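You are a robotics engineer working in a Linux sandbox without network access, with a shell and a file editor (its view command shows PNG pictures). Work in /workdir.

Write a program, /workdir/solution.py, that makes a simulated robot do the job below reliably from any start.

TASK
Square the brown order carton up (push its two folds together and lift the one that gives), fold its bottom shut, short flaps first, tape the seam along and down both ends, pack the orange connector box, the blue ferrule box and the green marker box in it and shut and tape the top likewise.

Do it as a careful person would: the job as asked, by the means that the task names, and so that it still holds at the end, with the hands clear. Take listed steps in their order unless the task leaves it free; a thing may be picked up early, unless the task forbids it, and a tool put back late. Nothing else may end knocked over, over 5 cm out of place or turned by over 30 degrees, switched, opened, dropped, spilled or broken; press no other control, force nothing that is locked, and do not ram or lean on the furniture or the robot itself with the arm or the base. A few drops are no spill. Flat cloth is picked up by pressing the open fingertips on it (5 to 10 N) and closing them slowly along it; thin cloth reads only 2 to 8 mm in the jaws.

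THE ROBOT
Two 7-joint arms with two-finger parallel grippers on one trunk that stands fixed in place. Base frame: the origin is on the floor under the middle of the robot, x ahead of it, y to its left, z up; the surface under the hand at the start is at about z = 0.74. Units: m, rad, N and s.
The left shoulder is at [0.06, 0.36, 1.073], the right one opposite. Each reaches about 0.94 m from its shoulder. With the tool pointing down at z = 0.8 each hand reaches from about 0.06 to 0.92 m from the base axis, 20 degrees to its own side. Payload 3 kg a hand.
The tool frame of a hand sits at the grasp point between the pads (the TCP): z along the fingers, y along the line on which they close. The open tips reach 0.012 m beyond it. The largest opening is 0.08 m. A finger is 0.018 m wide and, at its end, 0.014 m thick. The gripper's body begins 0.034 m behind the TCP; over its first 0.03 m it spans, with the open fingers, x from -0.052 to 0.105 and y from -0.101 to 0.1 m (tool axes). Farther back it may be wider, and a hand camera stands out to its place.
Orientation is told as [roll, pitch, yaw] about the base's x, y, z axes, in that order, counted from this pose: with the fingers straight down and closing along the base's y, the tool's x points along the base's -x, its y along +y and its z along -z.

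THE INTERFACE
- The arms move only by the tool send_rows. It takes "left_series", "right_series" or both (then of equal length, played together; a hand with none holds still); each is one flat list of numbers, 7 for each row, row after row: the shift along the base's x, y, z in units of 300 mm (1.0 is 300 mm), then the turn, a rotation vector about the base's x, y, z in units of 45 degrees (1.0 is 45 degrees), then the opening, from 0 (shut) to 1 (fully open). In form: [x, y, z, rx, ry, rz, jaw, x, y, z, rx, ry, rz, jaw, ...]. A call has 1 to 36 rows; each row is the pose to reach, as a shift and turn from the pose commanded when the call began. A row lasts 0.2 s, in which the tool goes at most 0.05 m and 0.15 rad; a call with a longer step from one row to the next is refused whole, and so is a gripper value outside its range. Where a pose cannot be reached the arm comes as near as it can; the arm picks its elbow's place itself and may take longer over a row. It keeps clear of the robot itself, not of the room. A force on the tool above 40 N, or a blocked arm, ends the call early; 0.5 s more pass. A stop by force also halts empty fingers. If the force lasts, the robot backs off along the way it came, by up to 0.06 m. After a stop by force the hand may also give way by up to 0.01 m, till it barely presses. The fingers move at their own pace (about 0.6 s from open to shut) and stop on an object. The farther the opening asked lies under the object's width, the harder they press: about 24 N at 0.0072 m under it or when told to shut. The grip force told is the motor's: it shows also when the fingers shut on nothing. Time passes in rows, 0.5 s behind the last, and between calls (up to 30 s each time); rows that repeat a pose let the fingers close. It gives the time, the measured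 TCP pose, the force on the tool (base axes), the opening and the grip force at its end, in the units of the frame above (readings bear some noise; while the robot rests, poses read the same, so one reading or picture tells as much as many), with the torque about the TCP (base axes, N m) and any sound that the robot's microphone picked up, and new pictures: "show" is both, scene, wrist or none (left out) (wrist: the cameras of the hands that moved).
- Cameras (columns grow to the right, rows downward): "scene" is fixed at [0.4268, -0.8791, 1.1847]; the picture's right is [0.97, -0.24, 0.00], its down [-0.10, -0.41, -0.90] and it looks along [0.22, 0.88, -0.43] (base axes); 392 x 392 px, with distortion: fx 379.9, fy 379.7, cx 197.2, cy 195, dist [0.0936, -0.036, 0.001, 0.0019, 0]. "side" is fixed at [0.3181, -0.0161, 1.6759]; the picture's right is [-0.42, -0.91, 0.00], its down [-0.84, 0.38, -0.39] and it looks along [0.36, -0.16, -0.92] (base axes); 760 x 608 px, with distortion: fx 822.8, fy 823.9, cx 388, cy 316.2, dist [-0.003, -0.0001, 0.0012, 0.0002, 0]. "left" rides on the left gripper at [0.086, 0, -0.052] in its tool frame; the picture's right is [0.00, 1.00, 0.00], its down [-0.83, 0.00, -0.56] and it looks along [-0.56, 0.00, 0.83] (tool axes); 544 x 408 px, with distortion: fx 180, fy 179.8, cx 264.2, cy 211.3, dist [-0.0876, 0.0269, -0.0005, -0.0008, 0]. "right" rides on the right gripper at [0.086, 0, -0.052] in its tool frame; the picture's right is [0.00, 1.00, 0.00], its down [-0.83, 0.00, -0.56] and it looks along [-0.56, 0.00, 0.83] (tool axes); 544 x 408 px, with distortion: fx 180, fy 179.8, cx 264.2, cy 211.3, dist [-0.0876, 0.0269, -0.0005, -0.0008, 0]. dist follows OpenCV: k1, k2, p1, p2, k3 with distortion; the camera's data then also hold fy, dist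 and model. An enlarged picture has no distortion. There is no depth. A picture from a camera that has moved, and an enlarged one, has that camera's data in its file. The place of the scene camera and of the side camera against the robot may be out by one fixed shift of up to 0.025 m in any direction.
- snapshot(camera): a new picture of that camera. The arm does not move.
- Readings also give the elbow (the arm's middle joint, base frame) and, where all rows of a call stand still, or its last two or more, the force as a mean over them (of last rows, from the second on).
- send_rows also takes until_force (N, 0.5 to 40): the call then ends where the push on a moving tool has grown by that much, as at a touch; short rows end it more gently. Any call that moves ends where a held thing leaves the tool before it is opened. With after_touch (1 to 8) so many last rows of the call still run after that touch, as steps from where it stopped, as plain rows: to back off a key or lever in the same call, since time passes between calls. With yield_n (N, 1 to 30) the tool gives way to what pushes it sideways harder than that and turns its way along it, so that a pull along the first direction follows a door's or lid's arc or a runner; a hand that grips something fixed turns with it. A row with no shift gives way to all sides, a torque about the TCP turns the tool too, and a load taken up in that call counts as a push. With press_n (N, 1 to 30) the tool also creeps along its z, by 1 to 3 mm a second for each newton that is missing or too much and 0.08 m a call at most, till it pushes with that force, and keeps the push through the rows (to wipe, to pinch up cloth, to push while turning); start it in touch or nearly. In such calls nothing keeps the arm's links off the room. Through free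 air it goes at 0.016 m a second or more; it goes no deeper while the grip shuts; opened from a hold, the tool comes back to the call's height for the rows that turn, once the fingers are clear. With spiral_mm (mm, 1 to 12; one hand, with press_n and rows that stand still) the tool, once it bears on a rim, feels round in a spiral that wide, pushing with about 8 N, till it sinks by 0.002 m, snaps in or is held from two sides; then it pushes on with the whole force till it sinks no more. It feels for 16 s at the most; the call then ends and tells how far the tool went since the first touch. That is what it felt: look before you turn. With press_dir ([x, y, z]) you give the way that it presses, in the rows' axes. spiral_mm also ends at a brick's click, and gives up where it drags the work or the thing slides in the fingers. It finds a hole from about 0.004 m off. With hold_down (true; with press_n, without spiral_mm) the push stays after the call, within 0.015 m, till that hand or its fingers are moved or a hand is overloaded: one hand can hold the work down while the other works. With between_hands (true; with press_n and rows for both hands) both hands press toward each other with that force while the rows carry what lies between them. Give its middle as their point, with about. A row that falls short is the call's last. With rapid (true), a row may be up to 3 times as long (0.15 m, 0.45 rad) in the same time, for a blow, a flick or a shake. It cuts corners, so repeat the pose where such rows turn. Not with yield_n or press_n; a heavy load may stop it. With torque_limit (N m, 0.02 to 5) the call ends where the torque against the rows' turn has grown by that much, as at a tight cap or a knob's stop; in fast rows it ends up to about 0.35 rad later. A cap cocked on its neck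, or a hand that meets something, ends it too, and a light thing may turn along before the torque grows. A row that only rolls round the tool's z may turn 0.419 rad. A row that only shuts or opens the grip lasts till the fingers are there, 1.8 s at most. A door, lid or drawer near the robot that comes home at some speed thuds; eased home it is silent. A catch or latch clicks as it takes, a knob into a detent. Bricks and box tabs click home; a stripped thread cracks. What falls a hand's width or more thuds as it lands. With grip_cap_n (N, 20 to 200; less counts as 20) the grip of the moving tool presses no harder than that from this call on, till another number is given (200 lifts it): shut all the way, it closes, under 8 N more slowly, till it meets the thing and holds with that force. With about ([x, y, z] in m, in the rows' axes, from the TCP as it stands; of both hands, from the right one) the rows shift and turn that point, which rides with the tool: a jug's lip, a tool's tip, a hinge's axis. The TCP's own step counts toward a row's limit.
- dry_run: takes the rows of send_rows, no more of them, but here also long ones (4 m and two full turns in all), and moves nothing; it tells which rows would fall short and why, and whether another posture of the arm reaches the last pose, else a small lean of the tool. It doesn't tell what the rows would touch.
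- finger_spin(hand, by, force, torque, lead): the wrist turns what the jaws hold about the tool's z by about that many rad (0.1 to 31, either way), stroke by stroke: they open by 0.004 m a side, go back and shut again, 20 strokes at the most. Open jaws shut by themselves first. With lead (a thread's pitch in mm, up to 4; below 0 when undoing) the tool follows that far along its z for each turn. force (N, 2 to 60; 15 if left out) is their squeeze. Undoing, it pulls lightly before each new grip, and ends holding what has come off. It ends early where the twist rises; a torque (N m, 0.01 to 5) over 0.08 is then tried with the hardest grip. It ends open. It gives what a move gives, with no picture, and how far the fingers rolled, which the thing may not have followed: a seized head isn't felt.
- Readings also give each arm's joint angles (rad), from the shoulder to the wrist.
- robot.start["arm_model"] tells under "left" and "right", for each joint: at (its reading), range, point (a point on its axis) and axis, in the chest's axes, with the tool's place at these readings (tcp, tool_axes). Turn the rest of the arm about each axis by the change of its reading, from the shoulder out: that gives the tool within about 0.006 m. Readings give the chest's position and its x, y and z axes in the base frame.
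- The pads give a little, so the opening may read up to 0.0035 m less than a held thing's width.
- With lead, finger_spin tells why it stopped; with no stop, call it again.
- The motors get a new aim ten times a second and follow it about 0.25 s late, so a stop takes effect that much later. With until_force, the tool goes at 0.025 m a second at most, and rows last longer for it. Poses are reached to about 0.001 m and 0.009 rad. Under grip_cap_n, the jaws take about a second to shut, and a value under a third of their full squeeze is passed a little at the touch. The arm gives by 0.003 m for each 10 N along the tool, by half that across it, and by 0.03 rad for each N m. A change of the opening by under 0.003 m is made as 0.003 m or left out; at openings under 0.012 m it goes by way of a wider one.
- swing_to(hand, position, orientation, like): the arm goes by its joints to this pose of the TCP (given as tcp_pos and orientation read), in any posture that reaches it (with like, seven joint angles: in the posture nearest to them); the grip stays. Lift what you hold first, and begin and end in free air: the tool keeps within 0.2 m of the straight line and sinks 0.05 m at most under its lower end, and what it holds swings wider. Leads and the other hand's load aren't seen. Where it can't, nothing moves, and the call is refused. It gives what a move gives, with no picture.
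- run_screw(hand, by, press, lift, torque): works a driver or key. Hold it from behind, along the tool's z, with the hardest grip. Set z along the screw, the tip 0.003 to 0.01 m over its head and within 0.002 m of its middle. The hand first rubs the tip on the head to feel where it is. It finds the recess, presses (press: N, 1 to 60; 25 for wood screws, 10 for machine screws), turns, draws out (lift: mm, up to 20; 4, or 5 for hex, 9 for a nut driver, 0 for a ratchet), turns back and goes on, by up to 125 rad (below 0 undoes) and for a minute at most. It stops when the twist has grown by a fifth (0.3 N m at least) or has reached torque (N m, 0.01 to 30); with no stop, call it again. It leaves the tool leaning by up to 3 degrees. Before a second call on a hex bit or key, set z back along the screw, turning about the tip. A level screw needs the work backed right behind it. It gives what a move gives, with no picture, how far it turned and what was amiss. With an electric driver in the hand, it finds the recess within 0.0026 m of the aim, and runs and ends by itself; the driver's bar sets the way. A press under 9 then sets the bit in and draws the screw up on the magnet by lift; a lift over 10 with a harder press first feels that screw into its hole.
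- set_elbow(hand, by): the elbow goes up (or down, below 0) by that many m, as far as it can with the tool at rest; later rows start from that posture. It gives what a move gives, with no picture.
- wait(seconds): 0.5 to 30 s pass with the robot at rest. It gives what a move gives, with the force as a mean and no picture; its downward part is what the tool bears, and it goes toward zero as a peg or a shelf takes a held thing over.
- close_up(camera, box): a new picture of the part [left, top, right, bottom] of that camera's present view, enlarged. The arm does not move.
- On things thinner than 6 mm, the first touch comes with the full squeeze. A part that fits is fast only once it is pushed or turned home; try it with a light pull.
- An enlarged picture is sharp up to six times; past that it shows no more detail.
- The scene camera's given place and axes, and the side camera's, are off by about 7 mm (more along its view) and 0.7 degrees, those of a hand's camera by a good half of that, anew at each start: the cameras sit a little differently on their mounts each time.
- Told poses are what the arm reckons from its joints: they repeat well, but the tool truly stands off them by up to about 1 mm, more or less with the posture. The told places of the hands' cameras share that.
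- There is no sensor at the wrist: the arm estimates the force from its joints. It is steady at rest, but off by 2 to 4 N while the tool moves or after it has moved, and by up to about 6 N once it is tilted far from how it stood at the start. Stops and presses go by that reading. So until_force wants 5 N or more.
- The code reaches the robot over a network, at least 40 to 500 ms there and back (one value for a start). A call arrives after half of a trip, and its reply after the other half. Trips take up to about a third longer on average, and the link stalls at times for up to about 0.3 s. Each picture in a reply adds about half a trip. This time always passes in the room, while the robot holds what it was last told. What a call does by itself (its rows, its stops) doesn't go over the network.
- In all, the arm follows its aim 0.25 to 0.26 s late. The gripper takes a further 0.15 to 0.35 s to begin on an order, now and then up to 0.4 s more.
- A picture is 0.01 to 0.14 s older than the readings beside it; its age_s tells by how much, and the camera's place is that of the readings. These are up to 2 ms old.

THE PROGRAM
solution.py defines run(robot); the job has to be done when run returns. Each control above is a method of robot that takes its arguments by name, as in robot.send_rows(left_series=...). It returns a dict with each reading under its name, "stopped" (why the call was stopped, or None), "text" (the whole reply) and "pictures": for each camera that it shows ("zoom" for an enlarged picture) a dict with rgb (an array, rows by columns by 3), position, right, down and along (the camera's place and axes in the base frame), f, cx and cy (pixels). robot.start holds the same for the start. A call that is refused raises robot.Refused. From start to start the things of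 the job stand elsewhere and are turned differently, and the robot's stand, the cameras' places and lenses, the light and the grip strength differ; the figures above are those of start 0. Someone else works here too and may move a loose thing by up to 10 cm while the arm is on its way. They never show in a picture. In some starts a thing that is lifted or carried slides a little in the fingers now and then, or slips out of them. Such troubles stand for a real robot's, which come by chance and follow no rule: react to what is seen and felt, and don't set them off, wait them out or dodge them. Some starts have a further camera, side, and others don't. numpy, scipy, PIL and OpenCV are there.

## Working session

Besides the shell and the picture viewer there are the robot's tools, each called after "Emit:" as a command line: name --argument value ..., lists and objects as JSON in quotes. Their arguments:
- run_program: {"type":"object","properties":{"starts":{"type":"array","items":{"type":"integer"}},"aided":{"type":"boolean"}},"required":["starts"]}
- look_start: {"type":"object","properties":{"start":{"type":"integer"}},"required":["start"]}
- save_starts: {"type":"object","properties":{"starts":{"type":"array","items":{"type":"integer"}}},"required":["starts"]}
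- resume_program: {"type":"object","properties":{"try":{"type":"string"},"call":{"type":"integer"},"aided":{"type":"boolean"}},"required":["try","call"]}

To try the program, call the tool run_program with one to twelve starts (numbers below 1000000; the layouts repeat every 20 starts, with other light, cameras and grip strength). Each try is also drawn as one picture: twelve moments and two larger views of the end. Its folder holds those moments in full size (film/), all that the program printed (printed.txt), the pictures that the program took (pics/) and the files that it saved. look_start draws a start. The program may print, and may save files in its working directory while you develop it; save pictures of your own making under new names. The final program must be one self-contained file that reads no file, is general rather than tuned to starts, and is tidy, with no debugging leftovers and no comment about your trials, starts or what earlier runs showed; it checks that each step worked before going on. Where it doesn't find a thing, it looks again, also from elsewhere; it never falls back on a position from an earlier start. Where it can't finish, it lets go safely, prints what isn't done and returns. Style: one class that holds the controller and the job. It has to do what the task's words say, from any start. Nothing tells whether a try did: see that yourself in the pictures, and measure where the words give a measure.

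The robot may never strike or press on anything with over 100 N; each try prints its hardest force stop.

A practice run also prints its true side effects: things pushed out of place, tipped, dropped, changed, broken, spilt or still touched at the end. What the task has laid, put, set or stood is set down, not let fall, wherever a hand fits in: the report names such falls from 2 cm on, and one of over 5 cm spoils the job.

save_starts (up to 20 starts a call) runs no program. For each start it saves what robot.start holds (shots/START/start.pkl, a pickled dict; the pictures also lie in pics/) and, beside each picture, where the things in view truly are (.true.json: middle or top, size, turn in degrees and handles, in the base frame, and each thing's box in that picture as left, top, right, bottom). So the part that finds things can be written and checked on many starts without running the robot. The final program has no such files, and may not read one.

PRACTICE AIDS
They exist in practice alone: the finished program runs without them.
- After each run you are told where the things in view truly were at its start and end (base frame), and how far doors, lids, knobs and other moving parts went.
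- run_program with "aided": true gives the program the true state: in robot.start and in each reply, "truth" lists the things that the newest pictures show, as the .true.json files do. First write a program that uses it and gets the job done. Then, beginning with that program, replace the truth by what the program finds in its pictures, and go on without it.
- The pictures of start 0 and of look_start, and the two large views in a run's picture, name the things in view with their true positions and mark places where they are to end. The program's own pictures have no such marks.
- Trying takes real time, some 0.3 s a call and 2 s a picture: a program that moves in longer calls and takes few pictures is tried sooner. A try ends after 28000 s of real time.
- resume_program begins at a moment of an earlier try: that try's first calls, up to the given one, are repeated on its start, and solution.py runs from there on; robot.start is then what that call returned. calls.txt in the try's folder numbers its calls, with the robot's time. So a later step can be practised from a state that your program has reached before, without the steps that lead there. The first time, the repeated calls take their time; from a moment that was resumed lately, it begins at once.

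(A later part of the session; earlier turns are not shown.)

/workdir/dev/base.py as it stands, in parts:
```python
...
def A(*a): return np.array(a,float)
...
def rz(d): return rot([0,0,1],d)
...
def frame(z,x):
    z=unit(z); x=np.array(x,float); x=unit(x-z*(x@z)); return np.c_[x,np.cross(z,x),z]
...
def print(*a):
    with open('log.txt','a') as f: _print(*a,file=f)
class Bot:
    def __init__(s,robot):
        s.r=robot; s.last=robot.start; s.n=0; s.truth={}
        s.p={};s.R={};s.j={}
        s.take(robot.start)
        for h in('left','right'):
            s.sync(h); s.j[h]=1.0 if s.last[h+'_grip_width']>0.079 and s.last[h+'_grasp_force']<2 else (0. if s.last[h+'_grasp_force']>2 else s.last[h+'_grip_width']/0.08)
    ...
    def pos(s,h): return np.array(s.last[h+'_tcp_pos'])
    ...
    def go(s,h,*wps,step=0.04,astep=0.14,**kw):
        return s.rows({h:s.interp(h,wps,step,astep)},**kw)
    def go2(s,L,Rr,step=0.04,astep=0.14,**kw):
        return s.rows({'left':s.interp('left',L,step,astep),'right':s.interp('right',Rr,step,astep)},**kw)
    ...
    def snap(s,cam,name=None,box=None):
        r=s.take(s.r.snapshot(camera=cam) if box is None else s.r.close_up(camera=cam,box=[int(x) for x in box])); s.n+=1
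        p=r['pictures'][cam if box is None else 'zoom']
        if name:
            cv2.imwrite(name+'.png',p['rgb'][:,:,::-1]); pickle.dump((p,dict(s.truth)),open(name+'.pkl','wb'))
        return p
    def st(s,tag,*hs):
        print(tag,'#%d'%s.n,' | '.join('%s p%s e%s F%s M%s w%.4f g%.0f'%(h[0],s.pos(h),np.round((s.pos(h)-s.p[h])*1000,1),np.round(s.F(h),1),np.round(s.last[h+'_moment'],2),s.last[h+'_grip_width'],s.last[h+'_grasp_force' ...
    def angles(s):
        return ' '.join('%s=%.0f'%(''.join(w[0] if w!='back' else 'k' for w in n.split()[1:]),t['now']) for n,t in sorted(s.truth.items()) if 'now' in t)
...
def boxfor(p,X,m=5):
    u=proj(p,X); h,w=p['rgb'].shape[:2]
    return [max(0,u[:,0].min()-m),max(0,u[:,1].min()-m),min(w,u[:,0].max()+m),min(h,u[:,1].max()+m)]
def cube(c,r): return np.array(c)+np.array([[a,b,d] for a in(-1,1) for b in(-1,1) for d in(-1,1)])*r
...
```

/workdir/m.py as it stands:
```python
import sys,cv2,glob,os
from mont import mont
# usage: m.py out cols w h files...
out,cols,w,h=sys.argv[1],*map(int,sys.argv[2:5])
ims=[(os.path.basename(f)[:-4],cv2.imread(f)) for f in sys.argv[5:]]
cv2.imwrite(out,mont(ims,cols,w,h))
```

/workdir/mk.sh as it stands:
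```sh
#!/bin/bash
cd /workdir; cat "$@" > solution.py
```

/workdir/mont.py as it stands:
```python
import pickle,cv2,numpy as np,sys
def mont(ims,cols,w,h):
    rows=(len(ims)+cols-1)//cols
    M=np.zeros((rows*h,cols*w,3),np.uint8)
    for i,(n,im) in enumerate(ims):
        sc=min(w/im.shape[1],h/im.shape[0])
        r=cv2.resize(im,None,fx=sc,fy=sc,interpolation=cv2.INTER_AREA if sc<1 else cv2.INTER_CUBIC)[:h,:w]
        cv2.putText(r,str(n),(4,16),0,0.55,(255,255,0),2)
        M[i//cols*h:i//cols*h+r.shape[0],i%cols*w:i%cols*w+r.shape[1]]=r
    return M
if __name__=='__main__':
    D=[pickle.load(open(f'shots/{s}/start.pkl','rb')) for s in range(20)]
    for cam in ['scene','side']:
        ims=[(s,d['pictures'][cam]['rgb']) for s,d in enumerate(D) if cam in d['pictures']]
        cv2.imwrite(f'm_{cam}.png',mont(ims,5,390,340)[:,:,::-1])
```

```bash
cd /workdir; cat > lg <<'E'
#!/bin/bash
d=$(ls -d /workdir/runs/* | tail -1); echo $d; cat $d/log.txt | cut -c1-${1:-220}
E
chmod +x lg; ./lg | sed 's/e\[[^]]*\]//g; s/M\[[^]]*\]//g'; cd $(ls -d runs/*|tail -1); python3 ../../m.py /workdir/v.png 2 450 450 a1.png a2.png
```

```text
/workdir/runs/007_start18
down #1 l p[ 0.5516 -0.057   0.7556]  F[ 0.3  0.8 -2.4]  w0.0801 g0 | r p[ 0.5443 -0.482   0.7536]  F[ 0.5 -1.4  1.1]  w0.0801 g0 
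  stop: stopped in row 5 (right hand): the force on the tool changed by as much as was asked; the 
touch #3 l p[ 0.5508 -0.0671  0.7569]  F[-0.3  2.8 -1. ]  w0.0801 g0 | r p[ 0.5446 -0.4665  0.7542]  F[ 0.4 -1.3  0.4]  w0.0801 g0 
sq #4 l p[ 0.5507 -0.0667  0.7569]  F[-0.6  3.5 -1.6]  w0.0801 g0 | r p[ 0.5436 -0.4634  0.7541]  F[ 0.3 -3.1  0.9]  w0.0801 g0 
th3 #5 l p[ 0.5509 -0.0663  0.7571]  F[-1.   4.  -1.1]  w0.0801 g0 | r p[ 0.5438 -0.4632  0.7617]  F[-0.2 -3.6 -0.6]  w0.0801 g0 
kbf=0 ktf=0 kw=178 fbf=0 ftf=0 lbf=0 ltf=0 lw=2 rbf=-0 rtf=-0 rw=2
th6 #7 l p[ 0.5509 -0.0661  0.757 ]  F[-0.9  4.5 -0.9]  w0.0801 g0 | r p[ 0.5436 -0.4627  0.7691]  F[ 0.  -3.7 -1.2]  w0.0801 g0 
kbf=0 ktf=0 kw=178 fbf=0 ftf=0 lbf=0 ltf=0 lw=2 rbf=-0 rtf=-0 rw=2
th10 #9 l p[ 0.5511 -0.0659  0.7569]  F[-0.9  5.6 -0.9]  w0.0801 g0 | r p[ 0.544  -0.4614  0.7798]  F[-0.3 -6.  -0.9]  w0.0801 g0 
kbf=0 ktf=0 kw=178 fbf=0 ftf=0 lbf=0 ltf=0 lw=2 rbf=-0 rtf=-0 rw=2
th20 #11 l p[ 0.5516 -0.0647  0.7574]  F[-1.2  7.5  0.3]  w0.0801 g0 | r p[ 0.5438 -0.4565  0.8053]  F[  0.3 -10.4   0.1]  w0.0801 g0 
kbf=0 ktf=0 kw=178 fbf=0 ftf=0 lbf=0 ltf=0 lw=2 rbf=-0 rtf=-0 rw=2
th35 #13 l p[ 0.553  -0.0628  0.7599]  F[-0.5 11.2  6.2]  w0.0801 g0 | r p[ 0.5441 -0.4411  0.8419]  F[  0.1 -16.8   3.4]  w0.0801 g0 
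kbf=0 ktf=0 kw=178 fbf=0 ftf=0 lbf=0 ltf=0 lw=2 rbf=-0 rtf=-0 rw=2
th50 #15 l p[ 0.5549 -0.0572  0.7618]  F[-1.  25.  11.4]  w0.0801 g0 | r p[ 0.5451 -0.421   0.8739]  F[ -1.4 -35.1  10.7]  w0.0798 g0 
kbf=0 ktf=0 kw=178 fbf=0 ftf=0 lbf=0 ltf=0 lw=2 rbf=-0 rtf=-0 rw=2
  stop: stopped in row 2 (right hand): the force on the tool passed its limit at 44 N (the reading
th70 #17 l p[ 0.5552 -0.057   0.7622]  F[0.7 1.1 0.4]  w0.0801 g0 | r p[ 0.545  -0.4168  0.8771]  F[-1.7 -0.5  0.5]  w0.0801 g0 
kbf=0 ktf=0 kw=178 fbf=0 ftf=0 lbf=0 ltf=0 lw=2 rbf=-0 rtf=-0 rw=2
th80 #19 l p[ 0.5552 -0.0567  0.7622]  F[0.2 0.8 0.2]  w0.0801 g0 | r p[ 0.5471 -0.3339  0.9022]  F[-1.2 -1.9  0.2]  w0.0801 g0 
kbf=0 ktf=0 kw=178 fbf=0 ftf=0 lbf=0 ltf=0 lw=2 rbf=-0 rtf=-0 rw=2
th90 #21 l p[ 0.5552 -0.0568  0.7619]  F[0.2 0.8 0.4]  w0.0801 g0 | r p[ 0.5476 -0.3071  0.9041]  F[ 0.6 -1.9  0. ]  w0.0801 g0 
kbf=0 ktf=0 kw=178 fbf=0 ftf=0 lbf=0 ltf=0 lw=2 rbf=-0 rtf=-0 rw=2
released kbf=0 ktf=0 kw=178 fbf=0 ftf=0 lbf=0 ltf=0 lw=2 rbf=-0 rtf=-0 rw=2
released kbf=0 ktf=0 kw=178 fbf=0 ftf=0 lbf=0 ltf=0 lw=2 rbf=-0 rtf=-0 rw=2
```

View /workdir/v.png

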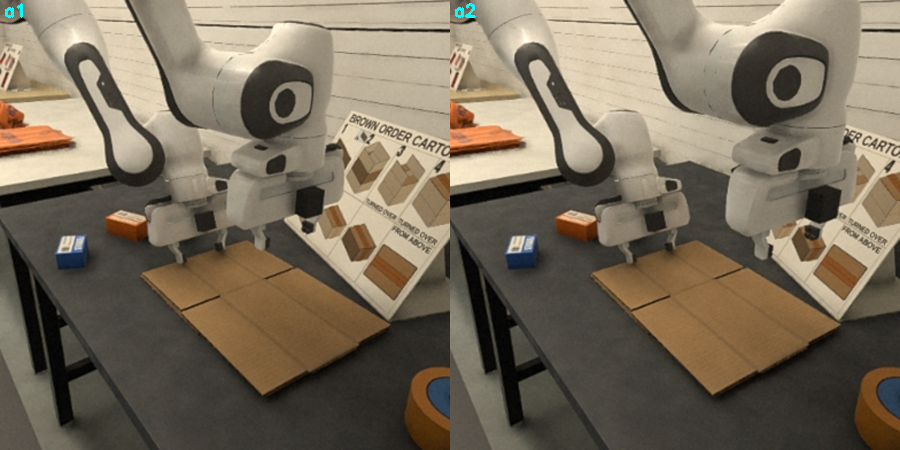

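```bash
cd /workdir; cat > dev/e2.py <<'E'
def run(robot):
    b=Bot(robot)
    c=b.truth['carton']; O=A(*c['centre'][:2],0.74); Rc=rz(c['yaw']); u,v=Rc[:,0],Rc[:,1]
    def P(a,bb,z): return O+Rc@A(a,bb,z)
    RL=frame(-Z,-u); RR=frame(-Z,-u)
    b.go2([(P(-.13,0,.1),RL),(P(-.13,0,.03),RL)],[(P(.29,0,.1),RR),(P(.29,0,.03),RR)]); b.st('down')
    for h in('left','right'):
        b.go(h,(b.p[h]-Z*.03,None),step=0.005,until_force=5); b.st('table',h); b.go(h,(b.pos(h)+Z*.001,None))
    zl=b.p['left'][2]-.74; zr=b.p['right'][2]-.74
    b.go('left',(P(-.12,0,zl),RL),step=0.01)
    b.go('right',(P(.265,0,zr),RR),step=0.005,until_force=6); b.st('touch')
    r0=(b.pos('right')-O)@u
    def look(n):
        pic=b.snap('scene',n,boxfor(robot.start['pictures']['scene'],cube(P(.08,0,.03),A(.14,.2,.03)))); print(b.angles())
    for i,(d,z) in enumerate([(4,0),(4,8),(6,8),(8,8),(10,8),(12,8),(12,16),(14,25),(14,40)]):
        b.go('right',(P(r0-d*.001,0,zr+z*.001),RR),step=0.004); b.st('d%d z%d'%(d,z)); look('a%d'%i)
E
./mk.sh dev/base.py dev/e2.py
```

```text
(no output)
```

Emit:
run_program --starts '[18]' --aided true

```text
start 18: the program ran to its end; ended at 22 s after 25 calls; force stops 1, the hardest at 40 N; side effects: oc carton right is still touched; oc carton back is still touched; oc carton left is still touched; picture: runs/008_start18/film.png
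truly, at the start (base frame, m): brown order carton middle [0.549, -0.192, 0.742], turned -91.0 degrees; orange connector box middle [0.489, 0.146, 0.76], turned 115.0 degrees; brown order carton inside top [0.504, -0.191, 0.823], turned -91.0 degrees; blue ferrule box middle [0.344, 0.098, 0.758], turned -116.0 degrees; green marker box middle [0.592, 0.098, 0.756], turned -107.0 degrees; brown order carton back bottom flap middle [0.454, -0.35, 0.751], turned to 0.0 degrees (shut 90.0, open 0.0); brown order carton right bottom flap middle [0.457, -0.38, 0.745], turned to -0.0 degrees (shut 90.0, open 0.0); brown order carton back wall middle [0.546, -0.352, 0.751], turned to 178.0 degrees (shut 90.0, open 0.0); brown order carton right wall middle [0.545, -0.382, 0.745], turned to 2.0 degrees (shut 90.0, open 0.0); brown order carton front bottom flap middle [0.458, -0.19, 0.742], turned to 0.0 degrees (shut 90.0, open 0.0); brown order carton left bottom flap middle [0.462, -0.16, 0.748], turned to 0.0 degrees (shut 90.0, open 0.0); brown order carton back top flap middle [0.637, -0.354, 0.751], turned to 0.0 degrees (shut 90.0, open 0.0); brown order carton left wall middle [0.55, -0.162, 0.748], turned to 2.0 degrees (shut 90.0, open 0.0); brown order carton right top flap middle [0.632, -0.384, 0.745], turned to -0.0 degrees (shut 90.0, open 0.0); brown order carton front top flap middle [0.64, -0.194, 0.742], turned to 0.0 degrees (shut 90.0, open 0.0); brown order carton left top flap middle [0.637, -0.164, 0.748], turned to 0.0 degrees (shut 90.0, open 0.0)
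truly, at the end (base frame, m): brown order carton middle [0.548, -0.184, 0.742], turned -91.0 degrees; orange connector box middle [0.489, 0.146, 0.76], turned 115.0 degrees; brown order carton inside top [0.504, -0.183, 0.823], turned -91.0 degrees; blue ferrule box middle [0.344, 0.098, 0.758], turned -116.0 degrees; green marker box middle [0.592, 0.098, 0.756], turned -107.0 degrees; brown order carton left wall middle [0.549, -0.151, 0.765], turned to 13.8 degrees (shut 90.0, open 0.0); brown order carton right wall middle [0.545, -0.372, 0.761], turned to 13.8 degrees (shut 90.0, open 0.0); brown order carton back wall middle [0.546, -0.339, 0.784], turned to 166.2 degrees (shut 90.0, open 0.0); brown order carton left top flap middle [0.636, -0.153, 0.765], turned to 0.0 degrees (shut 90.0, open 0.0); brown order carton left bottom flap middle [0.462, -0.15, 0.765], turned to 0.0 degrees (shut 90.0, open 0.0); brown order carton right bottom flap middle [0.458, -0.371, 0.761], turned to -0.0 degrees (shut 90.0, open 0.0); blue tape gun middle [0.535, -0.606, 0.769], turned 18.0 degrees; brown order carton front top flap middle [0.64, -0.186, 0.742], turned to 0.0 degrees (shut 90.0, open 0.0); brown order carton back top flap middle [0.637, -0.341, 0.784], turned to 0.0 degrees (shut 90.0, open 0.0); brown order carton back bottom flap middle [0.454, -0.338, 0.784], turned to 0.0 degrees (shut 90.0, open 0.0); brown order carton front bottom flap middle [0.457, -0.182, 0.742], turned to 0.0 degrees (shut 90.0, open 0.0)
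truly, parts that move: brown order carton back bottom flap turns from 90 (shut) to 0 (open) degrees: 0 at the start, 0 to 0 on the way, 0 at the end; brown order carton right bottom flap turns from 90 (shut) to 0 (open) degrees: -0 at the start, -0 to -0 on the way, -0 at the end; brown order carton back wall turns from 90 (shut) to 0 (open) degrees: 178 at the start, 166.2 to 178 on the way, 166.2 at the end; brown order carton right wall turns from 90 (shut) to 0 (open) degrees: 2 at the start, 2 to 13.8 on the way, 13.8 at the end; brown order carton front bottom flap turns from 90 (shut) to 0 (open) degrees: 0 at the start, 0 to 0 on the way, 0 at the end; brown order carton left bottom flap turns from 90 (shut) to 0 (open) degrees: 0 at the start, 0 to 0 on the way, 0 at the end; brown order carton back top flap turns from 90 (shut) to 0 (open) degrees: 0 at the start, 0 to 0 on the way, 0 at the end; brown order carton left wall turns from 90 (shut) to 0 (open) degrees: 2 at the start, 2 to 13.8 on the way, 13.8 at the end
```

```bash
cd /workdir; ./lg | sed 's/M\[[^]]*\]//g;s/w0[^ ]* g0//g'; cd $(ls -d runs/*|tail -1); python3 ../../m.py /workdir/v.png 3 450 300 a1.png a5.png a8.png
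```

```text
/workdir/runs/008_start18
down #1 l p[ 0.5509 -0.0626  0.7701] e[-0.4 -0.6  0.1] F[-0.4  0.7 -2.8]   | r p[ 0.5442 -0.4819  0.7698] e[ 0.3  0.1 -0.2] F[ 0.5 -0.4  0.1]   
  stop: stopped in row 5 (left hand): the force on the tool changed by as much as was asked; the c
table #2 l p[ 0.5512 -0.0622  0.7523] e[0. 0. 0.] F[-2.1  0.7 -2.3]   
  stop: stopped in row 5 (right hand): the force on the tool passed its limit at 40 N (the reading
table #4 r p[ 0.5437 -0.4824  0.7521] e[0. 0. 0.] F[-1.5 -0.9  0.8]   
  stop: stopped in row 6 (right hand): the force on the tool changed by as much as was asked; the 
touch #7 l p[ 0.5513 -0.0699  0.753 ] e[ 0.2  2.1 -0.3] F[-2.3  1.9 -2.2]   | r p[ 0.5443 -0.4677  0.7531] e[0. 0. 0.] F[-0.5 -1.5  1.1]   
d4 z0 #8 l p[ 0.5515 -0.0683  0.7528] e[ 0.4  3.7 -0.5] F[-2.6  4.9 -1.8]   | r p[ 0.5442 -0.4661  0.7533] e[-0.1 -2.4  0.2] F[-0.4 -5.8  0.2]   
kbf=0 ktf=0 kw=178 fbf=0 ftf=0 lbf=0 ltf=0 lw=2 rbf=-0 rtf=-0 rw=2
d4 z8 #10 l p[ 0.5515 -0.0679  0.7527] e[ 0.4  4.1 -0.6] F[-2.5  5.1 -2.3]   | r p[ 0.5438 -0.4657  0.7609] e[-0.5 -2.  -0.2] F[-0.5 -5.8 -1.2]   
kbf=0 ktf=0 kw=178 fbf=0 ftf=0 lbf=0 ltf=0 lw=2 rbf=-0 rtf=-0 rw=2
d6 z8 #12 l p[ 0.5519 -0.0671  0.7525] e[ 0.8  4.9 -0.8] F[-1.9  7.  -1.8]   | r p[ 0.5443 -0.4646  0.7609] e[ 0.  -2.9 -0.2] F[ 0.  -8.3 -1. ]   
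kbf=0 ktf=0 kw=178 fbf=0 ftf=0 lbf=0 ltf=0 lw=2 rbf=-0 rtf=-0 rw=2
d8 z8 #14 l p[ 0.5523 -0.0663  0.7524] e[ 1.2  5.7 -0.9] F[-1.1  9.6 -2.2]   | r p[ 0.544  -0.4635  0.7611] e[-0.3 -3.8  0. ] F[ -0.4 -10.5  -0.3]   
kbf=0 ktf=0 kw=178 fbf=0 ftf=0 lbf=0 ltf=0 lw=2 rbf=-0 rtf=-0 rw=2
d10 z8 #16 l p[ 0.5526 -0.0648  0.7523] e[ 1.5  7.2 -1. ] F[-1.3 11.5 -1.5]   | r p[ 0.5444 -0.4623  0.7614] e[ 0.  -4.6  0.3] F[ -0.1 -12.3   0. ]   
kbf=0 ktf=0 kw=178 fbf=0 ftf=0 lbf=0 ltf=0 lw=2 rbf=-0 rtf=-0 rw=2
d12 z8 #18 l p[ 0.5529 -0.064   0.7525] e[ 1.8  8.  -0.8] F[-1.5 14.1 -0.9]   | r p[ 0.5435 -0.4615  0.7617] e[-0.9 -5.8  0.6] F[ -0.5 -14.7   0.2]   
kbf=0 ktf=0 kw=178 fbf=0 ftf=0 lbf=0 ltf=0 lw=2 rbf=-0 rtf=-0 rw=2
d12 z16 #20 l p[ 0.5531 -0.0639  0.7525] e[ 2.   8.1 -0.8] F[-1.5 13.7 -1.4]   | r p[ 0.5438 -0.4609  0.7689] e[-0.6 -5.2 -0.2] F[  0.1 -15.   -0.4]   
kbf=0 ktf=0 kw=175 fbf=0 ftf=0 lbf=0 ltf=0 lw=5 rbf=-0 rtf=-0 rw=5
d14 z25 #22 l p[ 0.553  -0.0638  0.7524] e[ 1.9  8.2 -0.9] F[-1.5 14.2 -1. ]   | r p[ 0.544  -0.4598  0.7788] e[-0.4 -6.1  0.7] F[ -1.3 -15.5   0.5]   
kbf=0 ktf=0 kw=171 fbf=0 ftf=0 lbf=0 ltf=0 lw=9 rbf=-0 rtf=-0 rw=9
d14 z40 #24 l p[ 0.5527 -0.0647  0.7522] e[ 1.6  7.3 -1.1] F[-0.8 12.1 -1. ]   | r p[ 0.5446 -0.4584  0.7931] e[ 0.2 -4.7  0. ] F[ -0.7 -11.1  -0.1]   
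kbf=0 ktf=0 kw=166 fbf=0 ftf=0 lbf=0 ltf=0 lw=14 rbf=-0 rtf=-0 rw=14
```

View /workdir/v.png

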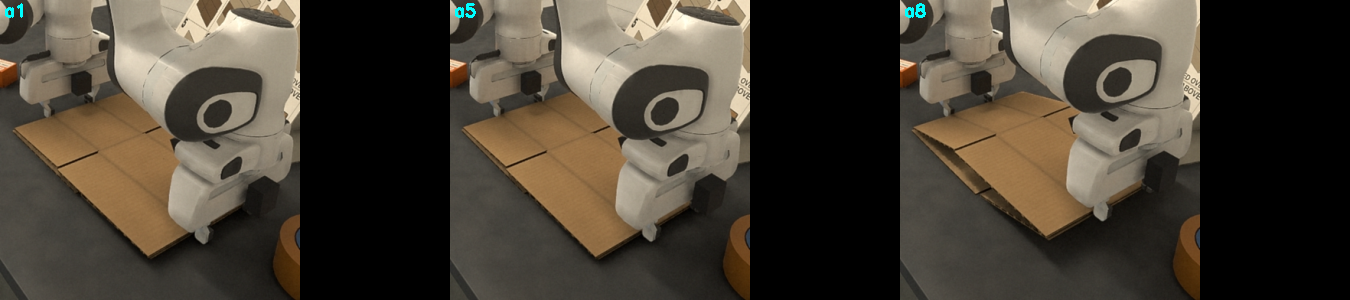

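```bash
cd /workdir; cat > dev/e2.py <<'E'
def run(robot):
    b=Bot(robot)
    c=b.truth['carton']; O=A(*c['centre'][:2],0.74); Rc=rz(c['yaw']); u,v=Rc[:,0],Rc[:,1]
    def P(a,bb,z): return O+Rc@A(a,bb,z)
    def T(deg): t=np.radians(deg); return frame(u*np.sin(t)-Z*np.cos(t),-u)
    RL=T(0); RR=T(0)
    b.go2([(P(-.13,0,.1),RL),(P(-.13,0,.0135),RL)],[(P(.29,0,.1),RR),(P(.29,0,.0135),RR)]); b.st('down')
    b.go('left',(P(-.12,0,.0135),RL),step=0.01)
    b.go('right',(P(.265,0,.0135),RR),step=0.005,until_force=6); b.st('touch')
    r0=(b.pos('right')-O)@u
    def look(n=None):
        pic=b.snap('scene',n); print(b.angles(),b.truth['carton']['centre'],b.truth['carton']['tilt'])
    b.go('right',(P(r0-.012,0,.0135),RR),step=0.004)
    def arc(th,d):
        a=np.radians(th)
        return P(r0-0.16*(1-np.cos(a))-d,0,.008+0.16*np.sin(a)-0.004*np.sin(a))
    for th,d in ((10,.012),(15,.008),(25,.005),(35,.003),(45,.002)):
        b.go('right',(arc(th,d),RR),step=0.008); b.st('th%d'%th); look()
    # shift to the right while tilting left hand
    sh=u*0.08
    b.go2([(b.p['left']+sh,RL,None,6)],[(b.p['right']+sh,RR,None,6)]); O=O+sh; b.st('shifted'); look()
    tip=b.p['left']+RL@A(-.009,0,.012)
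    b.go('left',(tip+Z*.003-T(35)@A(-.009,0,.012)+Z*.0103,T(35)),astep=0.07); b.st('tilt'); look('a0')
    for th,d in ((60,.002),(70,.002),(80,.002),(90,.002)):
        b.go('right',(arc(th,d),T(20*(th-45)/45)),step=0.008); b.st('th%d'%th); look()
    look('a1')
    b.go('right',(b.p['right']+u*0.05+Z*.0,None),step=0.008); look()
    b.go('right',(b.p['right']+u*0.05+Z*.05,None),step=0.008); look()
    robot.wait(seconds=10);  look('a2')
    robot.wait(seconds=30);  look()
E
./mk.sh dev/base.py dev/e2.py
```

```text
(no output)
```

Emit:
run_program --starts '[18]' --aided true

```text
start 18: the program ran to its end; ended at 74 s after 35 calls; force stops 1, the hardest at 42 N; side effects: none; picture: runs/009_start18/film.png
truly, at the start (base frame, m): brown order carton middle [0.549, -0.192, 0.742], turned -91.0 degrees; orange connector box middle [0.489, 0.146, 0.76], turned 115.0 degrees; brown order carton inside top [0.504, -0.191, 0.823], turned -91.0 degrees; blue ferrule box middle [0.344, 0.098, 0.758], turned -116.0 degrees; green marker box middle [0.592, 0.098, 0.756], turned -107.0 degrees; brown order carton back bottom flap middle [0.454, -0.35, 0.751], turned to 0.0 degrees (shut 90.0, open 0.0); brown order carton right bottom flap middle [0.457, -0.38, 0.745], turned to -0.0 degrees (shut 90.0, open 0.0); brown order carton back wall middle [0.546, -0.352, 0.751], turned to 178.0 degrees (shut 90.0, open 0.0); brown order carton right wall middle [0.545, -0.382, 0.745], turned to 2.0 degrees (shut 90.0, open 0.0); brown order carton front bottom flap middle [0.458, -0.19, 0.742], turned to 0.0 degrees (shut 90.0, open 0.0); brown order carton left bottom flap middle [0.462, -0.16, 0.748], turned to 0.0 degrees (shut 90.0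, open 0.0); brown order carton back top flap middle [0.637, -0.354, 0.751], turned to 0.0 degrees (shut 90.0, open 0.0); brown order carton left wall middle [0.55, -0.162, 0.748], turned to 2.0 degrees (shut 90.0, open 0.0); brown order carton right top flap middle [0.632, -0.384, 0.745], turned to -0.0 degrees (shut 90.0, open 0.0); brown order carton front top flap middle [0.64, -0.194, 0.742], turned to 0.0 degrees (shut 90.0, open 0.0); brown order carton left top flap middle [0.637, -0.164, 0.748], turned to 0.0 degrees (shut 90.0, open 0.0)
truly, at the end (base frame, m): brown order carton middle [0.548, -0.256, 0.742], turned -91.0 degrees; orange connector box middle [0.489, 0.146, 0.76], turned 115.0 degrees; brown order carton inside top [0.503, -0.255, 0.823], turned -91.0 degrees; blue ferrule box middle [0.344, 0.098, 0.758], turned -116.0 degrees; green marker box middle [0.592, 0.098, 0.756], turned -107.0 degrees; brown order carton left wall middle [0.548, -0.226, 0.748], turned to 2.0 degrees (shut 90.0, open 0.0); brown order carton left top flap middle [0.635, -0.227, 0.748], turned to 0.2 degrees (shut 90.0, open 0.0); brown order carton left bottom flap middle [0.461, -0.224, 0.748], turned to 0.2 degrees (shut 90.0, open 0.0); brown order carton front top flap middle [0.639, -0.258, 0.742], turned to 0.0 degrees (shut 90.0, open 0.0); brown order carton front bottom flap middle [0.456, -0.255, 0.742], turned to 0.0 degrees (shut 90.0, open 0.0); brown order carton right wall middle [0.544, -0.446, 0.745], turned to 2.0 degrees (shut 90.0, open 0.0); brown order carton back wall middle [0.545, -0.416, 0.751], turned to 178.0 degrees (shut 90.0, open 0.0); blue tape gun middle [0.535, -0.606, 0.769], turned 18.0 degrees; brown order carton right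 bottom flap middle [0.457, -0.445, 0.745], turned to -0.0 degrees (shut 90.0, open 0.0); brown order carton back bottom flap middle [0.454, -0.414, 0.751], turned to 0.4 degrees (shut 90.0, open 0.0); brown order carton back top flap middle [0.636, -0.417, 0.751], turned to 0.4 degrees (shut 90.0, open 0.0)
truly, parts that move: brown order carton back bottom flap turns from 90 (shut) to 0 (open) degrees: 0 at the start, 0 to 0.4 on the way, 0.4 at the end; brown order carton right bottom flap turns from 90 (shut) to 0 (open) degrees: -0 at the start, -0 to -0 on the way, -0 at the end; brown order carton back wall turns from 90 (shut) to 0 (open) degrees: 178 at the start, 177.9 to 178 on the way, 178 at the end; brown order carton right wall turns from 90 (shut) to 0 (open) degrees: 2 at the start, 2 to 2.1 on the way, 2 at the end; brown order carton front bottom flap turns from 90 (shut) to 0 (open) degrees: 0 at the start, 0 to 0 on the way, 0 at the end; brown order carton left bottom flap turns from 90 (shut) to 0 (open) degrees: 0 at the start, 0 to 0.2 on the way, 0.2 at the end; brown order carton back top flap turns from 90 (shut) to 0 (open) degrees: 0 at the start, 0 to 0.4 on the way, 0.4 at the end; brown order carton left wall turns from 90 (shut) to 0 (open) degrees: 2 at the start, 2 to 2.1 on the way, 2 at the end
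```

```bash
cd /workdir; ./lg | sed 's/M\[[^]]*\]//g;s/w0[^ ]* g0//g;s/e\[[^]]*\]//g;s/[a-z]*f=-\?0 //g'; cd $(ls -d runs/*|tail -1); python3 ../../m.py /workdir/v.png 3 400 400 a0.png a1.png a2.png
```

```text
/workdir/runs/009_start18
down #1 l p[ 0.5513 -0.0619  0.7534]  F[ 0.5  0.4 -2.7]   | r p[ 0.5438 -0.4825  0.7526]  F[ 0.6 -1.5  1.1]   
  stop: stopped in row 5 (right hand): the force on the tool changed by as much as was asked; the 
touch #3 l p[ 0.5514 -0.0704  0.753 ]  F[-1.6  2.6 -2.8]   | r p[ 0.5443 -0.4685  0.7534]  F[ 0.3 -1.7  0.7]   
th10 #5 l p[ 0.5534 -0.0637  0.7523]  F[-0.8 16.7  0.8]   | r p[ 0.5436 -0.4605  0.776 ]  F[  0.1 -16.9  -0.2]   
kw=178 lw=2 rw=2 [0.549, -0.182, 0.747] 3
th15 #7 l p[ 0.5532 -0.0645  0.7522]  F[-0.8 15.1  0.4]   | r p[ 0.5438 -0.4599  0.7892]  F[ -0.1 -13.   -0.9]   
kw=178 lw=2 rw=2 [0.549, -0.183, 0.751] 5
th25 #9 l p[ 0.5536 -0.0632  0.7523]  F[ 0.  17.6  0.4]   | r p[ 0.5442 -0.4556  0.8151]  F[ -0.1 -19.9   1.8]   
kw=178 lw=2 rw=2 [0.549, -0.181, 0.759] 9
th35 #11 l p[ 0.5547 -0.06    0.7522]  F[-0.3 24.1  2.4]   | r p[ 0.5445 -0.4475  0.8413]  F[ -1.7 -28.    5. ]   
kw=178 lw=2 rw=2 [0.549, -0.177, 0.766] 13
  stop: stopped in row 4 (right hand): the force on the tool passed its limit at 42 N (the reading
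th45 #13 l p[ 0.5559 -0.0562  0.7526]  F[-0.6  0.9 -2.4]   | r p[ 0.5455 -0.4362  0.8615]  F[-1.5 -1.2  1.3]   
kw=178 lw=2 rw=2 [0.55, -0.176, 0.742] 0
shifted #15 l p[ 0.5547 -0.1351  0.7525]  F[-1.2  2.7  0.1]   | r p[ 0.5438 -0.5165  0.8622]  F[-0.1 -0.4  0.7]   
kw=178 lw=2 rw=2 [0.547, -0.255, 0.742] 0
tilt #17 l p[ 0.5551 -0.13    0.7579]  F[-0.2  1.5  0.7]   | r p[ 0.5445 -0.5173  0.862 ]  F[-0.6 -0.4  1.3]   
kw=178 lw=2 rw=2 [0.548, -0.256, 0.742] 0
th60 #19 l p[ 0.5551 -0.1299  0.7578]  F[-0.4  1.6 -0.5]   | r p[ 0.544  -0.4671  0.8827]  F[-1.3 -2.  -0.7]   
kw=178 lw=2 rw=2 [0.548, -0.256, 0.742] 0
th70 #21 l p[ 0.5552 -0.1299  0.7578]  F[-0.5  1.8 -0.7]   | r p[ 0.5446 -0.4421  0.8951]  F[ 0.1 -2.2 -0.2]   
kw=178 lw=2 rw=2 [0.548, -0.256, 0.742] 0
th80 #23 l p[ 0.5552 -0.1298  0.7578]  F[-0.8  1.7 -0.8]   | r p[ 0.545  -0.4154  0.9021]  F[ 0.6 -1.7  0.2]   
kw=178 lw=2 rw=2 [0.548, -0.256, 0.742] 0
th90 #25 l p[ 0.5551 -0.13    0.758 ]  F[-0.8  1.8 -0.8]   | r p[ 0.5458 -0.3877  0.904 ]  F[ 0.5 -2.8 -0.3]   
kw=178 lw=2 rw=2 [0.548, -0.256, 0.742] 0
kw=178 lw=2 rw=2 [0.548, -0.256, 0.742] 0
kw=178 lw=2 rw=2 [0.548, -0.256, 0.742] 0
kw=178 lw=2 rw=2 [0.548, -0.256, 0.742] 0
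kw=178 lw=2 rw=2 [0.548, -0.256, 0.742] 0
kw=178 lw=2 rw=2 [0.548, -0.256, 0.742] 0
```

View /workdir/v.png

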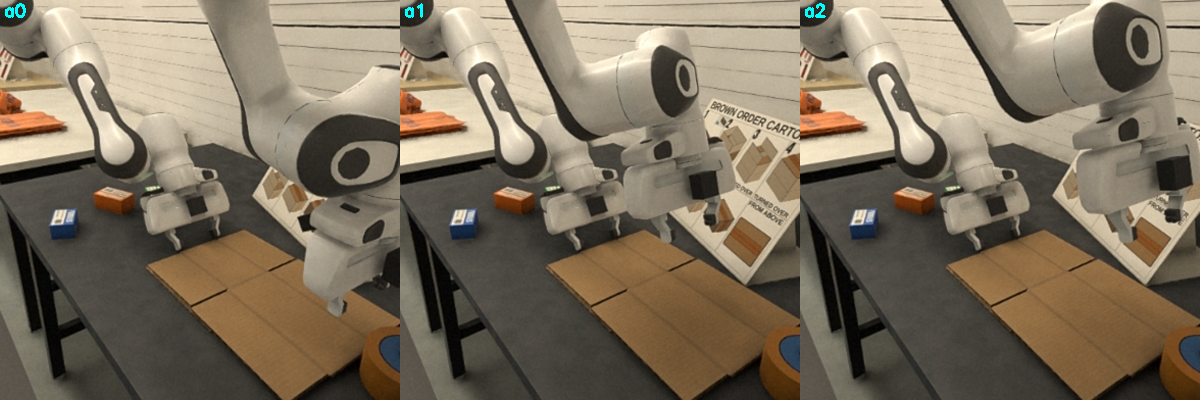

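```bash
cd /workdir; python3 - <<'E'
s=open('/workdir/dev/base.py').read()
s=s.replace("print(tag,'#%d'%s.n,","print(tag,'#%d t%.0f/%.0f'%(s.n,s.last['t'],time.time()-s.t0),")
s=s.replace("s.r=robot; s.last","s.t0=time.time(); s.r=robot; s.last")
open('/workdir/dev/base.py','w').write(s)
E
cat > dev/e2.py <<'E'
def run(robot):
    b=Bot(robot)
    c=b.truth['carton']; O=A(*c['centre'][:2],0.74); Rc=rz(c['yaw']); u,v=Rc[:,0],Rc[:,1]
    def P(a,bb,z): return O+Rc@A(a,bb,z)
    def T(deg): t=np.radians(deg); return frame(u*np.sin(t)-Z*np.cos(t),-u)
    def PL(a,z,t): return (P(a,0,z)-T(t)@A(-.009,0,.012),T(t))
    def PR(a,z,t): return (P(a,0,z)-T(-t)@A(.009,0,.012),T(-t))
    b.go2([PL(-.125,.08,0)],[PR(.285,.08,0)])
    for tl,zl,tr,zr in [(0,1,10,9),(8,3,0,1.5),(8,3,10,6),(8,3,10,9),(8,3,10,12),(12,4.5,10,9),(5,2,10,9),(12,4.5,20,9)]:
        zl*=.001;zr*=.001
        b.go2([PL(-.12,zl,tl),PL(-.12,zl,tl),PL(-.105,zl,tl)+(None,2),PL(-.105,zl,tl)],[PR(.28,zr,tr),PR(.28,zr,tr),PR(.263,zr,tr)+(None,2),PR(.263,zr,tr)],step=.02); print(tl,zl,tr,zr); b.st('sq')
        b.go('right',PR(.263,zr+.012,tr),step=.006); b.st('up')
        pic=b.snap('scene'); print(b.angles(),b.truth['carton']['centre'],b.truth['carton']['tilt'])
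        b.go2([PL(-.105,zl,tl)+(None,2),PL(-.12,zl,tl)],[PR(.268,zr,tr)+(None,2),PR(.28,zr,tr)],step=.02)
        pic=b.snap('scene'); print('   rel',b.angles(),b.truth['carton']['centre'],b.truth['carton']['tilt'])
E
./mk.sh dev/base.py dev/e2.py
```

```text
(no output)
```

Emit:
run_program --starts '[18]' --aided true

```text
start 18: the program ran to its end; ended at 39 s after 41 calls; force stops 0; side effects: none; picture: runs/010_start18/film.png
truly, at the start (base frame, m): brown order carton middle [0.549, -0.192, 0.742], turned -91.0 degrees; orange connector box middle [0.489, 0.146, 0.76], turned 115.0 degrees; brown order carton inside top [0.504, -0.191, 0.823], turned -91.0 degrees; blue ferrule box middle [0.344, 0.098, 0.758], turned -116.0 degrees; green marker box middle [0.592, 0.098, 0.756], turned -107.0 degrees; brown order carton back bottom flap middle [0.454, -0.35, 0.751], turned to 0.0 degrees (shut 90.0, open 0.0); brown order carton right bottom flap middle [0.457, -0.38, 0.745], turned to -0.0 degrees (shut 90.0, open 0.0); brown order carton back wall middle [0.546, -0.352, 0.751], turned to 178.0 degrees (shut 90.0, open 0.0); brown order carton right wall middle [0.545, -0.382, 0.745], turned to 2.0 degrees (shut 90.0, open 0.0); brown order carton front bottom flap middle [0.458, -0.19, 0.742], turned to 0.0 degrees (shut 90.0, open 0.0); brown order carton left bottom flap middle [0.462, -0.16, 0.748], turned to 0.0 degrees (shut 90.0, open 0.0); brown order carton back top flap middle [0.637, -0.354, 0.751], turned to 0.0 degrees (shut 90.0, open 0.0); brown order carton left wall middle [0.55, -0.162, 0.748], turned to 2.0 degrees (shut 90.0, open 0.0); brown order carton right top flap middle [0.632, -0.384, 0.745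], turned to -0.0 degrees (shut 90.0, open 0.0); brown order carton front top flap middle [0.64, -0.194, 0.742], turned to 0.0 degrees (shut 90.0, open 0.0); brown order carton left top flap middle [0.637, -0.164, 0.748], turned to 0.0 degrees (shut 90.0, open 0.0)
truly, at the end (base frame, m): brown order carton middle [0.552, -0.193, 0.742], turned -91.0 degrees; orange connector box middle [0.489, 0.146, 0.76], turned 115.0 degrees; brown order carton inside top [0.507, -0.192, 0.823], turned -91.0 degrees; blue ferrule box middle [0.344, 0.098, 0.758], turned -116.0 degrees; green marker box middle [0.592, 0.098, 0.756], turned -107.0 degrees; brown order carton left wall middle [0.553, -0.163, 0.748], turned to 2.0 degrees (shut 90.0, open 0.0); blue tape gun middle [0.537, -0.624, 0.769], turned 16.0 degrees; brown order carton right bottom flap middle [0.462, -0.382, 0.745], turned to 0.0 degrees (shut 90.0, open 0.0); brown order carton back wall middle [0.55, -0.353, 0.751], turned to 178.0 degrees (shut 90.0, open 0.0); brown order carton left bottom flap middle [0.465, -0.162, 0.748], turned to 0.0 degrees (shut 90.0, open 0.0); brown order carton left top flap middle [0.64, -0.164, 0.748], turned to 0.0 degrees (shut 90.0, open 0.0); brown order carton back bottom flap middle [0.458, -0.352, 0.751], turned to 0.0 degrees (shut 90.0, open 0.0); brown order carton front bottom flap middle [0.461, -0.192, 0.742], turned to 0.1 degrees (shut 90.0, open 0.0); brown order carton front top flap middle [0.643, -0.195, 0.742], turned to 0.1 degrees (shut 90.0, open 0.0); brown order carton back top flap middle [0.641, -0.354, 0.751], turned to 0.0 degrees (shut 90.0, open 0.0); carton leaflet middle [0.851, -0.245, 0.873], turned -109.0 degrees
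truly, parts that move: brown order carton back bottom flap turns from 90 (shut) to 0 (open) degrees: 0 at the start, 0 to 0 on the way, 0 at the end; brown order carton right bottom flap turns from 90 (shut) to 0 (open) degrees: -0 at the start, -0 to -0 on the way, 0 at the end; brown order carton back wall turns from 90 (shut) to 0 (open) degrees: 178 at the start, 173.3 to 178 on the way, 178 at the end; brown order carton right wall turns from 90 (shut) to 0 (open) degrees: 2 at the start, 2 to 6.4 on the way, 2 at the end; brown order carton front bottom flap turns from 90 (shut) to 0 (open) degrees: 0 at the start, 0 to 0.1 on the way, 0.1 at the end; brown order carton left bottom flap turns from 90 (shut) to 0 (open) degrees: 0 at the start, 0 to 0 on the way, 0 at the end; brown order carton back top flap turns from 90 (shut) to 0 (open) degrees: 0 at the start, 0 to 0 on the way, 0 at the end; brown order carton left wall turns from 90 (shut) to 0 (open) degrees: 2 at the start, 2 to 6.7 on the way, 2 at the end
```

```bash
cd /workdir; ./lg | sed 's/M\[[^]]*\]//g;s/w0[^ ]* g0//g;s/p\[[^]]*\]//g;s/[a-z]*f=-\?0 //g'
```

```text
/workdir/runs/010_start18
0 0.001 10 0.009000000000000001
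sq #2 t5/8 l  e[ 1.2  5.3 -0.3] F[-2.2 14.9  1.2]   | r  e[-0.  -5.7  0.7] F[ -0.5 -14.    0.7]   
up #3 t6/13 l  e[ 1.6  5.  -0.7] F[-1.6 14.5 -1.1]   | r  e[-0.6 -5.1  0.5] F[  0.2 -13.3  -0.7]   
kw=174 lw=6 rw=6 [0.55, -0.192, 0.742] 0
   rel kw=178 lw=2 rw=6 [0.55, -0.193, 0.742] 0
8 0.003 0 0.0015
sq #7 t10/22 l  e[ 1.8  5.4 -0.4] F[-2.  13.8  1.4]   | r  e[-0.7 -5.8  0.2] F[ -0.1 -15.7  -0.1]   
up #8 t11/26 l  e[ 1.8  5.3 -0.4] F[-2.2 13.   1.2]   | r  e[-0.6 -5.5  0.3] F[ -0.3 -14.2  -0.8]   
kw=178 lw=2 rw=2 [0.551, -0.191, 0.745] 1
   rel kw=178 lw=2 rw=2 [0.551, -0.193, 0.742] 0
8 0.003 10 0.006
sq #12 t14/38 l  e[ 1.6  5.3 -0.5] F[-0.9 14.9  2.6]   | r  e[-0.2 -6.1  0.6] F[ -0.7 -16.7   0.7]   
up #13 t16/42 l  e[ 1.7  5.4 -0.5] F[-0.8 15.3  2.9]   | r  e[-0.  -5.1  0.4] F[ -1.7 -13.2   1.3]   
kw=175 lw=5 rw=2 [0.55, -0.191, 0.742] 0
   rel kw=178 lw=2 rw=2 [0.55, -0.193, 0.742] 0
8 0.003 10 0.009000000000000001
sq #17 t19/52 l  e[ 1.9  5.3 -0.2] F[-1.7 14.1  2. ]   | r  e[-0.5 -5.6  0.8] F[ -0.1 -14.2   0.5]   
up #18 t20/55 l  e[ 1.8  5.1 -0.2] F[-1.1 13.3  1.3]   | r  e[-1.  -5.2  0.7] F[ -1.5 -12.2   1.1]   
kw=174 lw=6 rw=2 [0.55, -0.192, 0.742] 0
   rel kw=178 lw=2 rw=2 [0.55, -0.193, 0.742] 0
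8 0.003 10 0.012
sq #22 t23/64 l  e[ 1.5  5.3 -0.1] F[ 0.4 14.8  1. ]   | r  e[-0.4 -6.   0.8] F[ -0.5 -14.9   0.3]   
up #23 t24/66 l  e[-0.  -0.1 -0.1] F[ 1.3  2.1 -1.8]   | r  e[-0.1 -0.6 -0.2] F[-0.5 -0.6  0.1]   
kw=178 lw=2 rw=2 [0.549, -0.198, 0.742] 0
   rel kw=178 lw=2 rw=2 [0.549, -0.198, 0.742] 0
12 0.0045000000000000005 10 0.009000000000000001
sq #27 t27/73 l  e[ 1.9  5.1 -0.5] F[-0.3 11.9  1.3]   | r  e[-0.3 -5.5  0.6] F[ -1.7 -13.3  -0.3]   
up #28 t28/76 l  e[ 2.   5.2 -0.5] F[-0.1 12.1  1.6]   | r  e[-0.7 -4.7  0.5] F[ -1.4 -11.8   0.5]   
kw=174 lw=6 rw=2 [0.551, -0.191, 0.742] 0
   rel kw=178 lw=2 rw=2 [0.55, -0.193, 0.742] 0
5 0.002 10 0.009000000000000001
sq #32 t32/85 l  e[ 2.2  5.8 -0.1] F[ 2.2 16.   2. ]   | r  e[ 0.2 -5.5  1. ] F[ -0.6 -14.   -0.1]   
up #33 t32/88 l  e[ 2.2  5.8 -0.1] F[ 2.  16.2  2.2]   | r  e[-0.3 -4.9  1.1] F[ -2.  -13.5   0.5]   
kw=174 lw=6 rw=2 [0.552, -0.191, 0.742] 0
   rel kw=178 lw=2 rw=2 [0.551, -0.193, 0.742] 0
12 0.0045000000000000005 20 0.009000000000000001
sq #37 t36/97 l  e[ 2.3  4.4 -0.5] F[-0.7 13.6 -0.2]   | r  e[-0.2 -6.1  0.7] F[ -0.9 -14.3   0.3]   
up #38 t37/99 l  e[ 2.3  4.5 -0.5] F[-0.5 14.7 -0.1]   | r  e[-0.2 -5.1  1.4] F[ -1.3 -10.6  -0.7]   
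kw=173 lw=7 rw=2 [0.554, -0.192, 0.742] 0
   rel kw=178 lw=2 rw=2 [0.552, -0.193, 0.742] 0
```

```bash
cd /workdir; cat > dev/e2.py <<'E'
def run(robot):
    b=Bot(robot)
    c=b.truth['carton']; O=A(*c['centre'][:2],0.74); Rc=rz(c['yaw']); u,v=Rc[:,0],Rc[:,1]
    def P(a,bb,z): return O+Rc@A(a,bb,z)
    def T(deg): t=np.radians(deg); return frame(u*np.sin(t)-Z*np.cos(t),-u)
    def PL(a,z,t): return (P(a,0,z)-T(t)@A(-.009,0,.012),T(t))
    def PR(a,z,t): return (P(a,0,z)-T(-t)@A(.009,0,.012),T(-t))
    def look(n=None):
        pic=b.snap('scene',n); print(b.angles(),b.truth['carton']['centre'],b.truth['carton']['tilt'])
    b.go2([PL(-.125,.08,0)],[PR(.285,.08,0)])
    tl,zl,tr,zr=5,.002,5,.008
    b.go2([PL(-.12,zl,tl),PL(-.12,zl,tl),PL(-.105,zl,tl)+(None,2),PL(-.105,zl,tl)],[PR(.28,zr,tr),PR(.28,zr,tr),PR(.263,zr,tr)+(None,2),PR(.263,zr,tr)],step=.02); b.st('sq')
    def arc(th,d,dz,t):
        a=np.radians(th)
        return PR(.11+.16*np.cos(a)-d,.003+.16*np.sin(a)-dz,t)
    for th,d,dz in ((8,.007,0),(15,.005,.002),(25,.002,.005),(35,0,.008),(45,-.002,.01)):
        b.go('right',arc(th,d,dz,5),step=0.008); b.st('th%d'%th); look()
    sh=u*0.06
    b.go2([(b.p['left']+sh,None,None,4)],[(b.p['right']+sh,None,None,4)]); O=O+sh; b.st('shifted'); look()
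    b.go('left',PL(-.108,.014,35),astep=0.1); b.st('tilt'); look('a0')
    for th,d in ((60,-.002),(70,-.002),(80,-.002),(90,-.002)):
        b.go('right',arc(th,d,.012,5-20*(th-45)/45),step=0.012); b.st('th%d'%th); look()
    look('a1')
    b.go('right',(b.p['right']+u*0.05+Z*.0,None),step=0.012); look()
    b.go('right',(b.p['right']+u*0.05+Z*.05,None),step=0.012); look()
    robot.wait(seconds=10);  look('a2')
E
./mk.sh dev/base.py dev/e2.py
```

```text
(no output)
```

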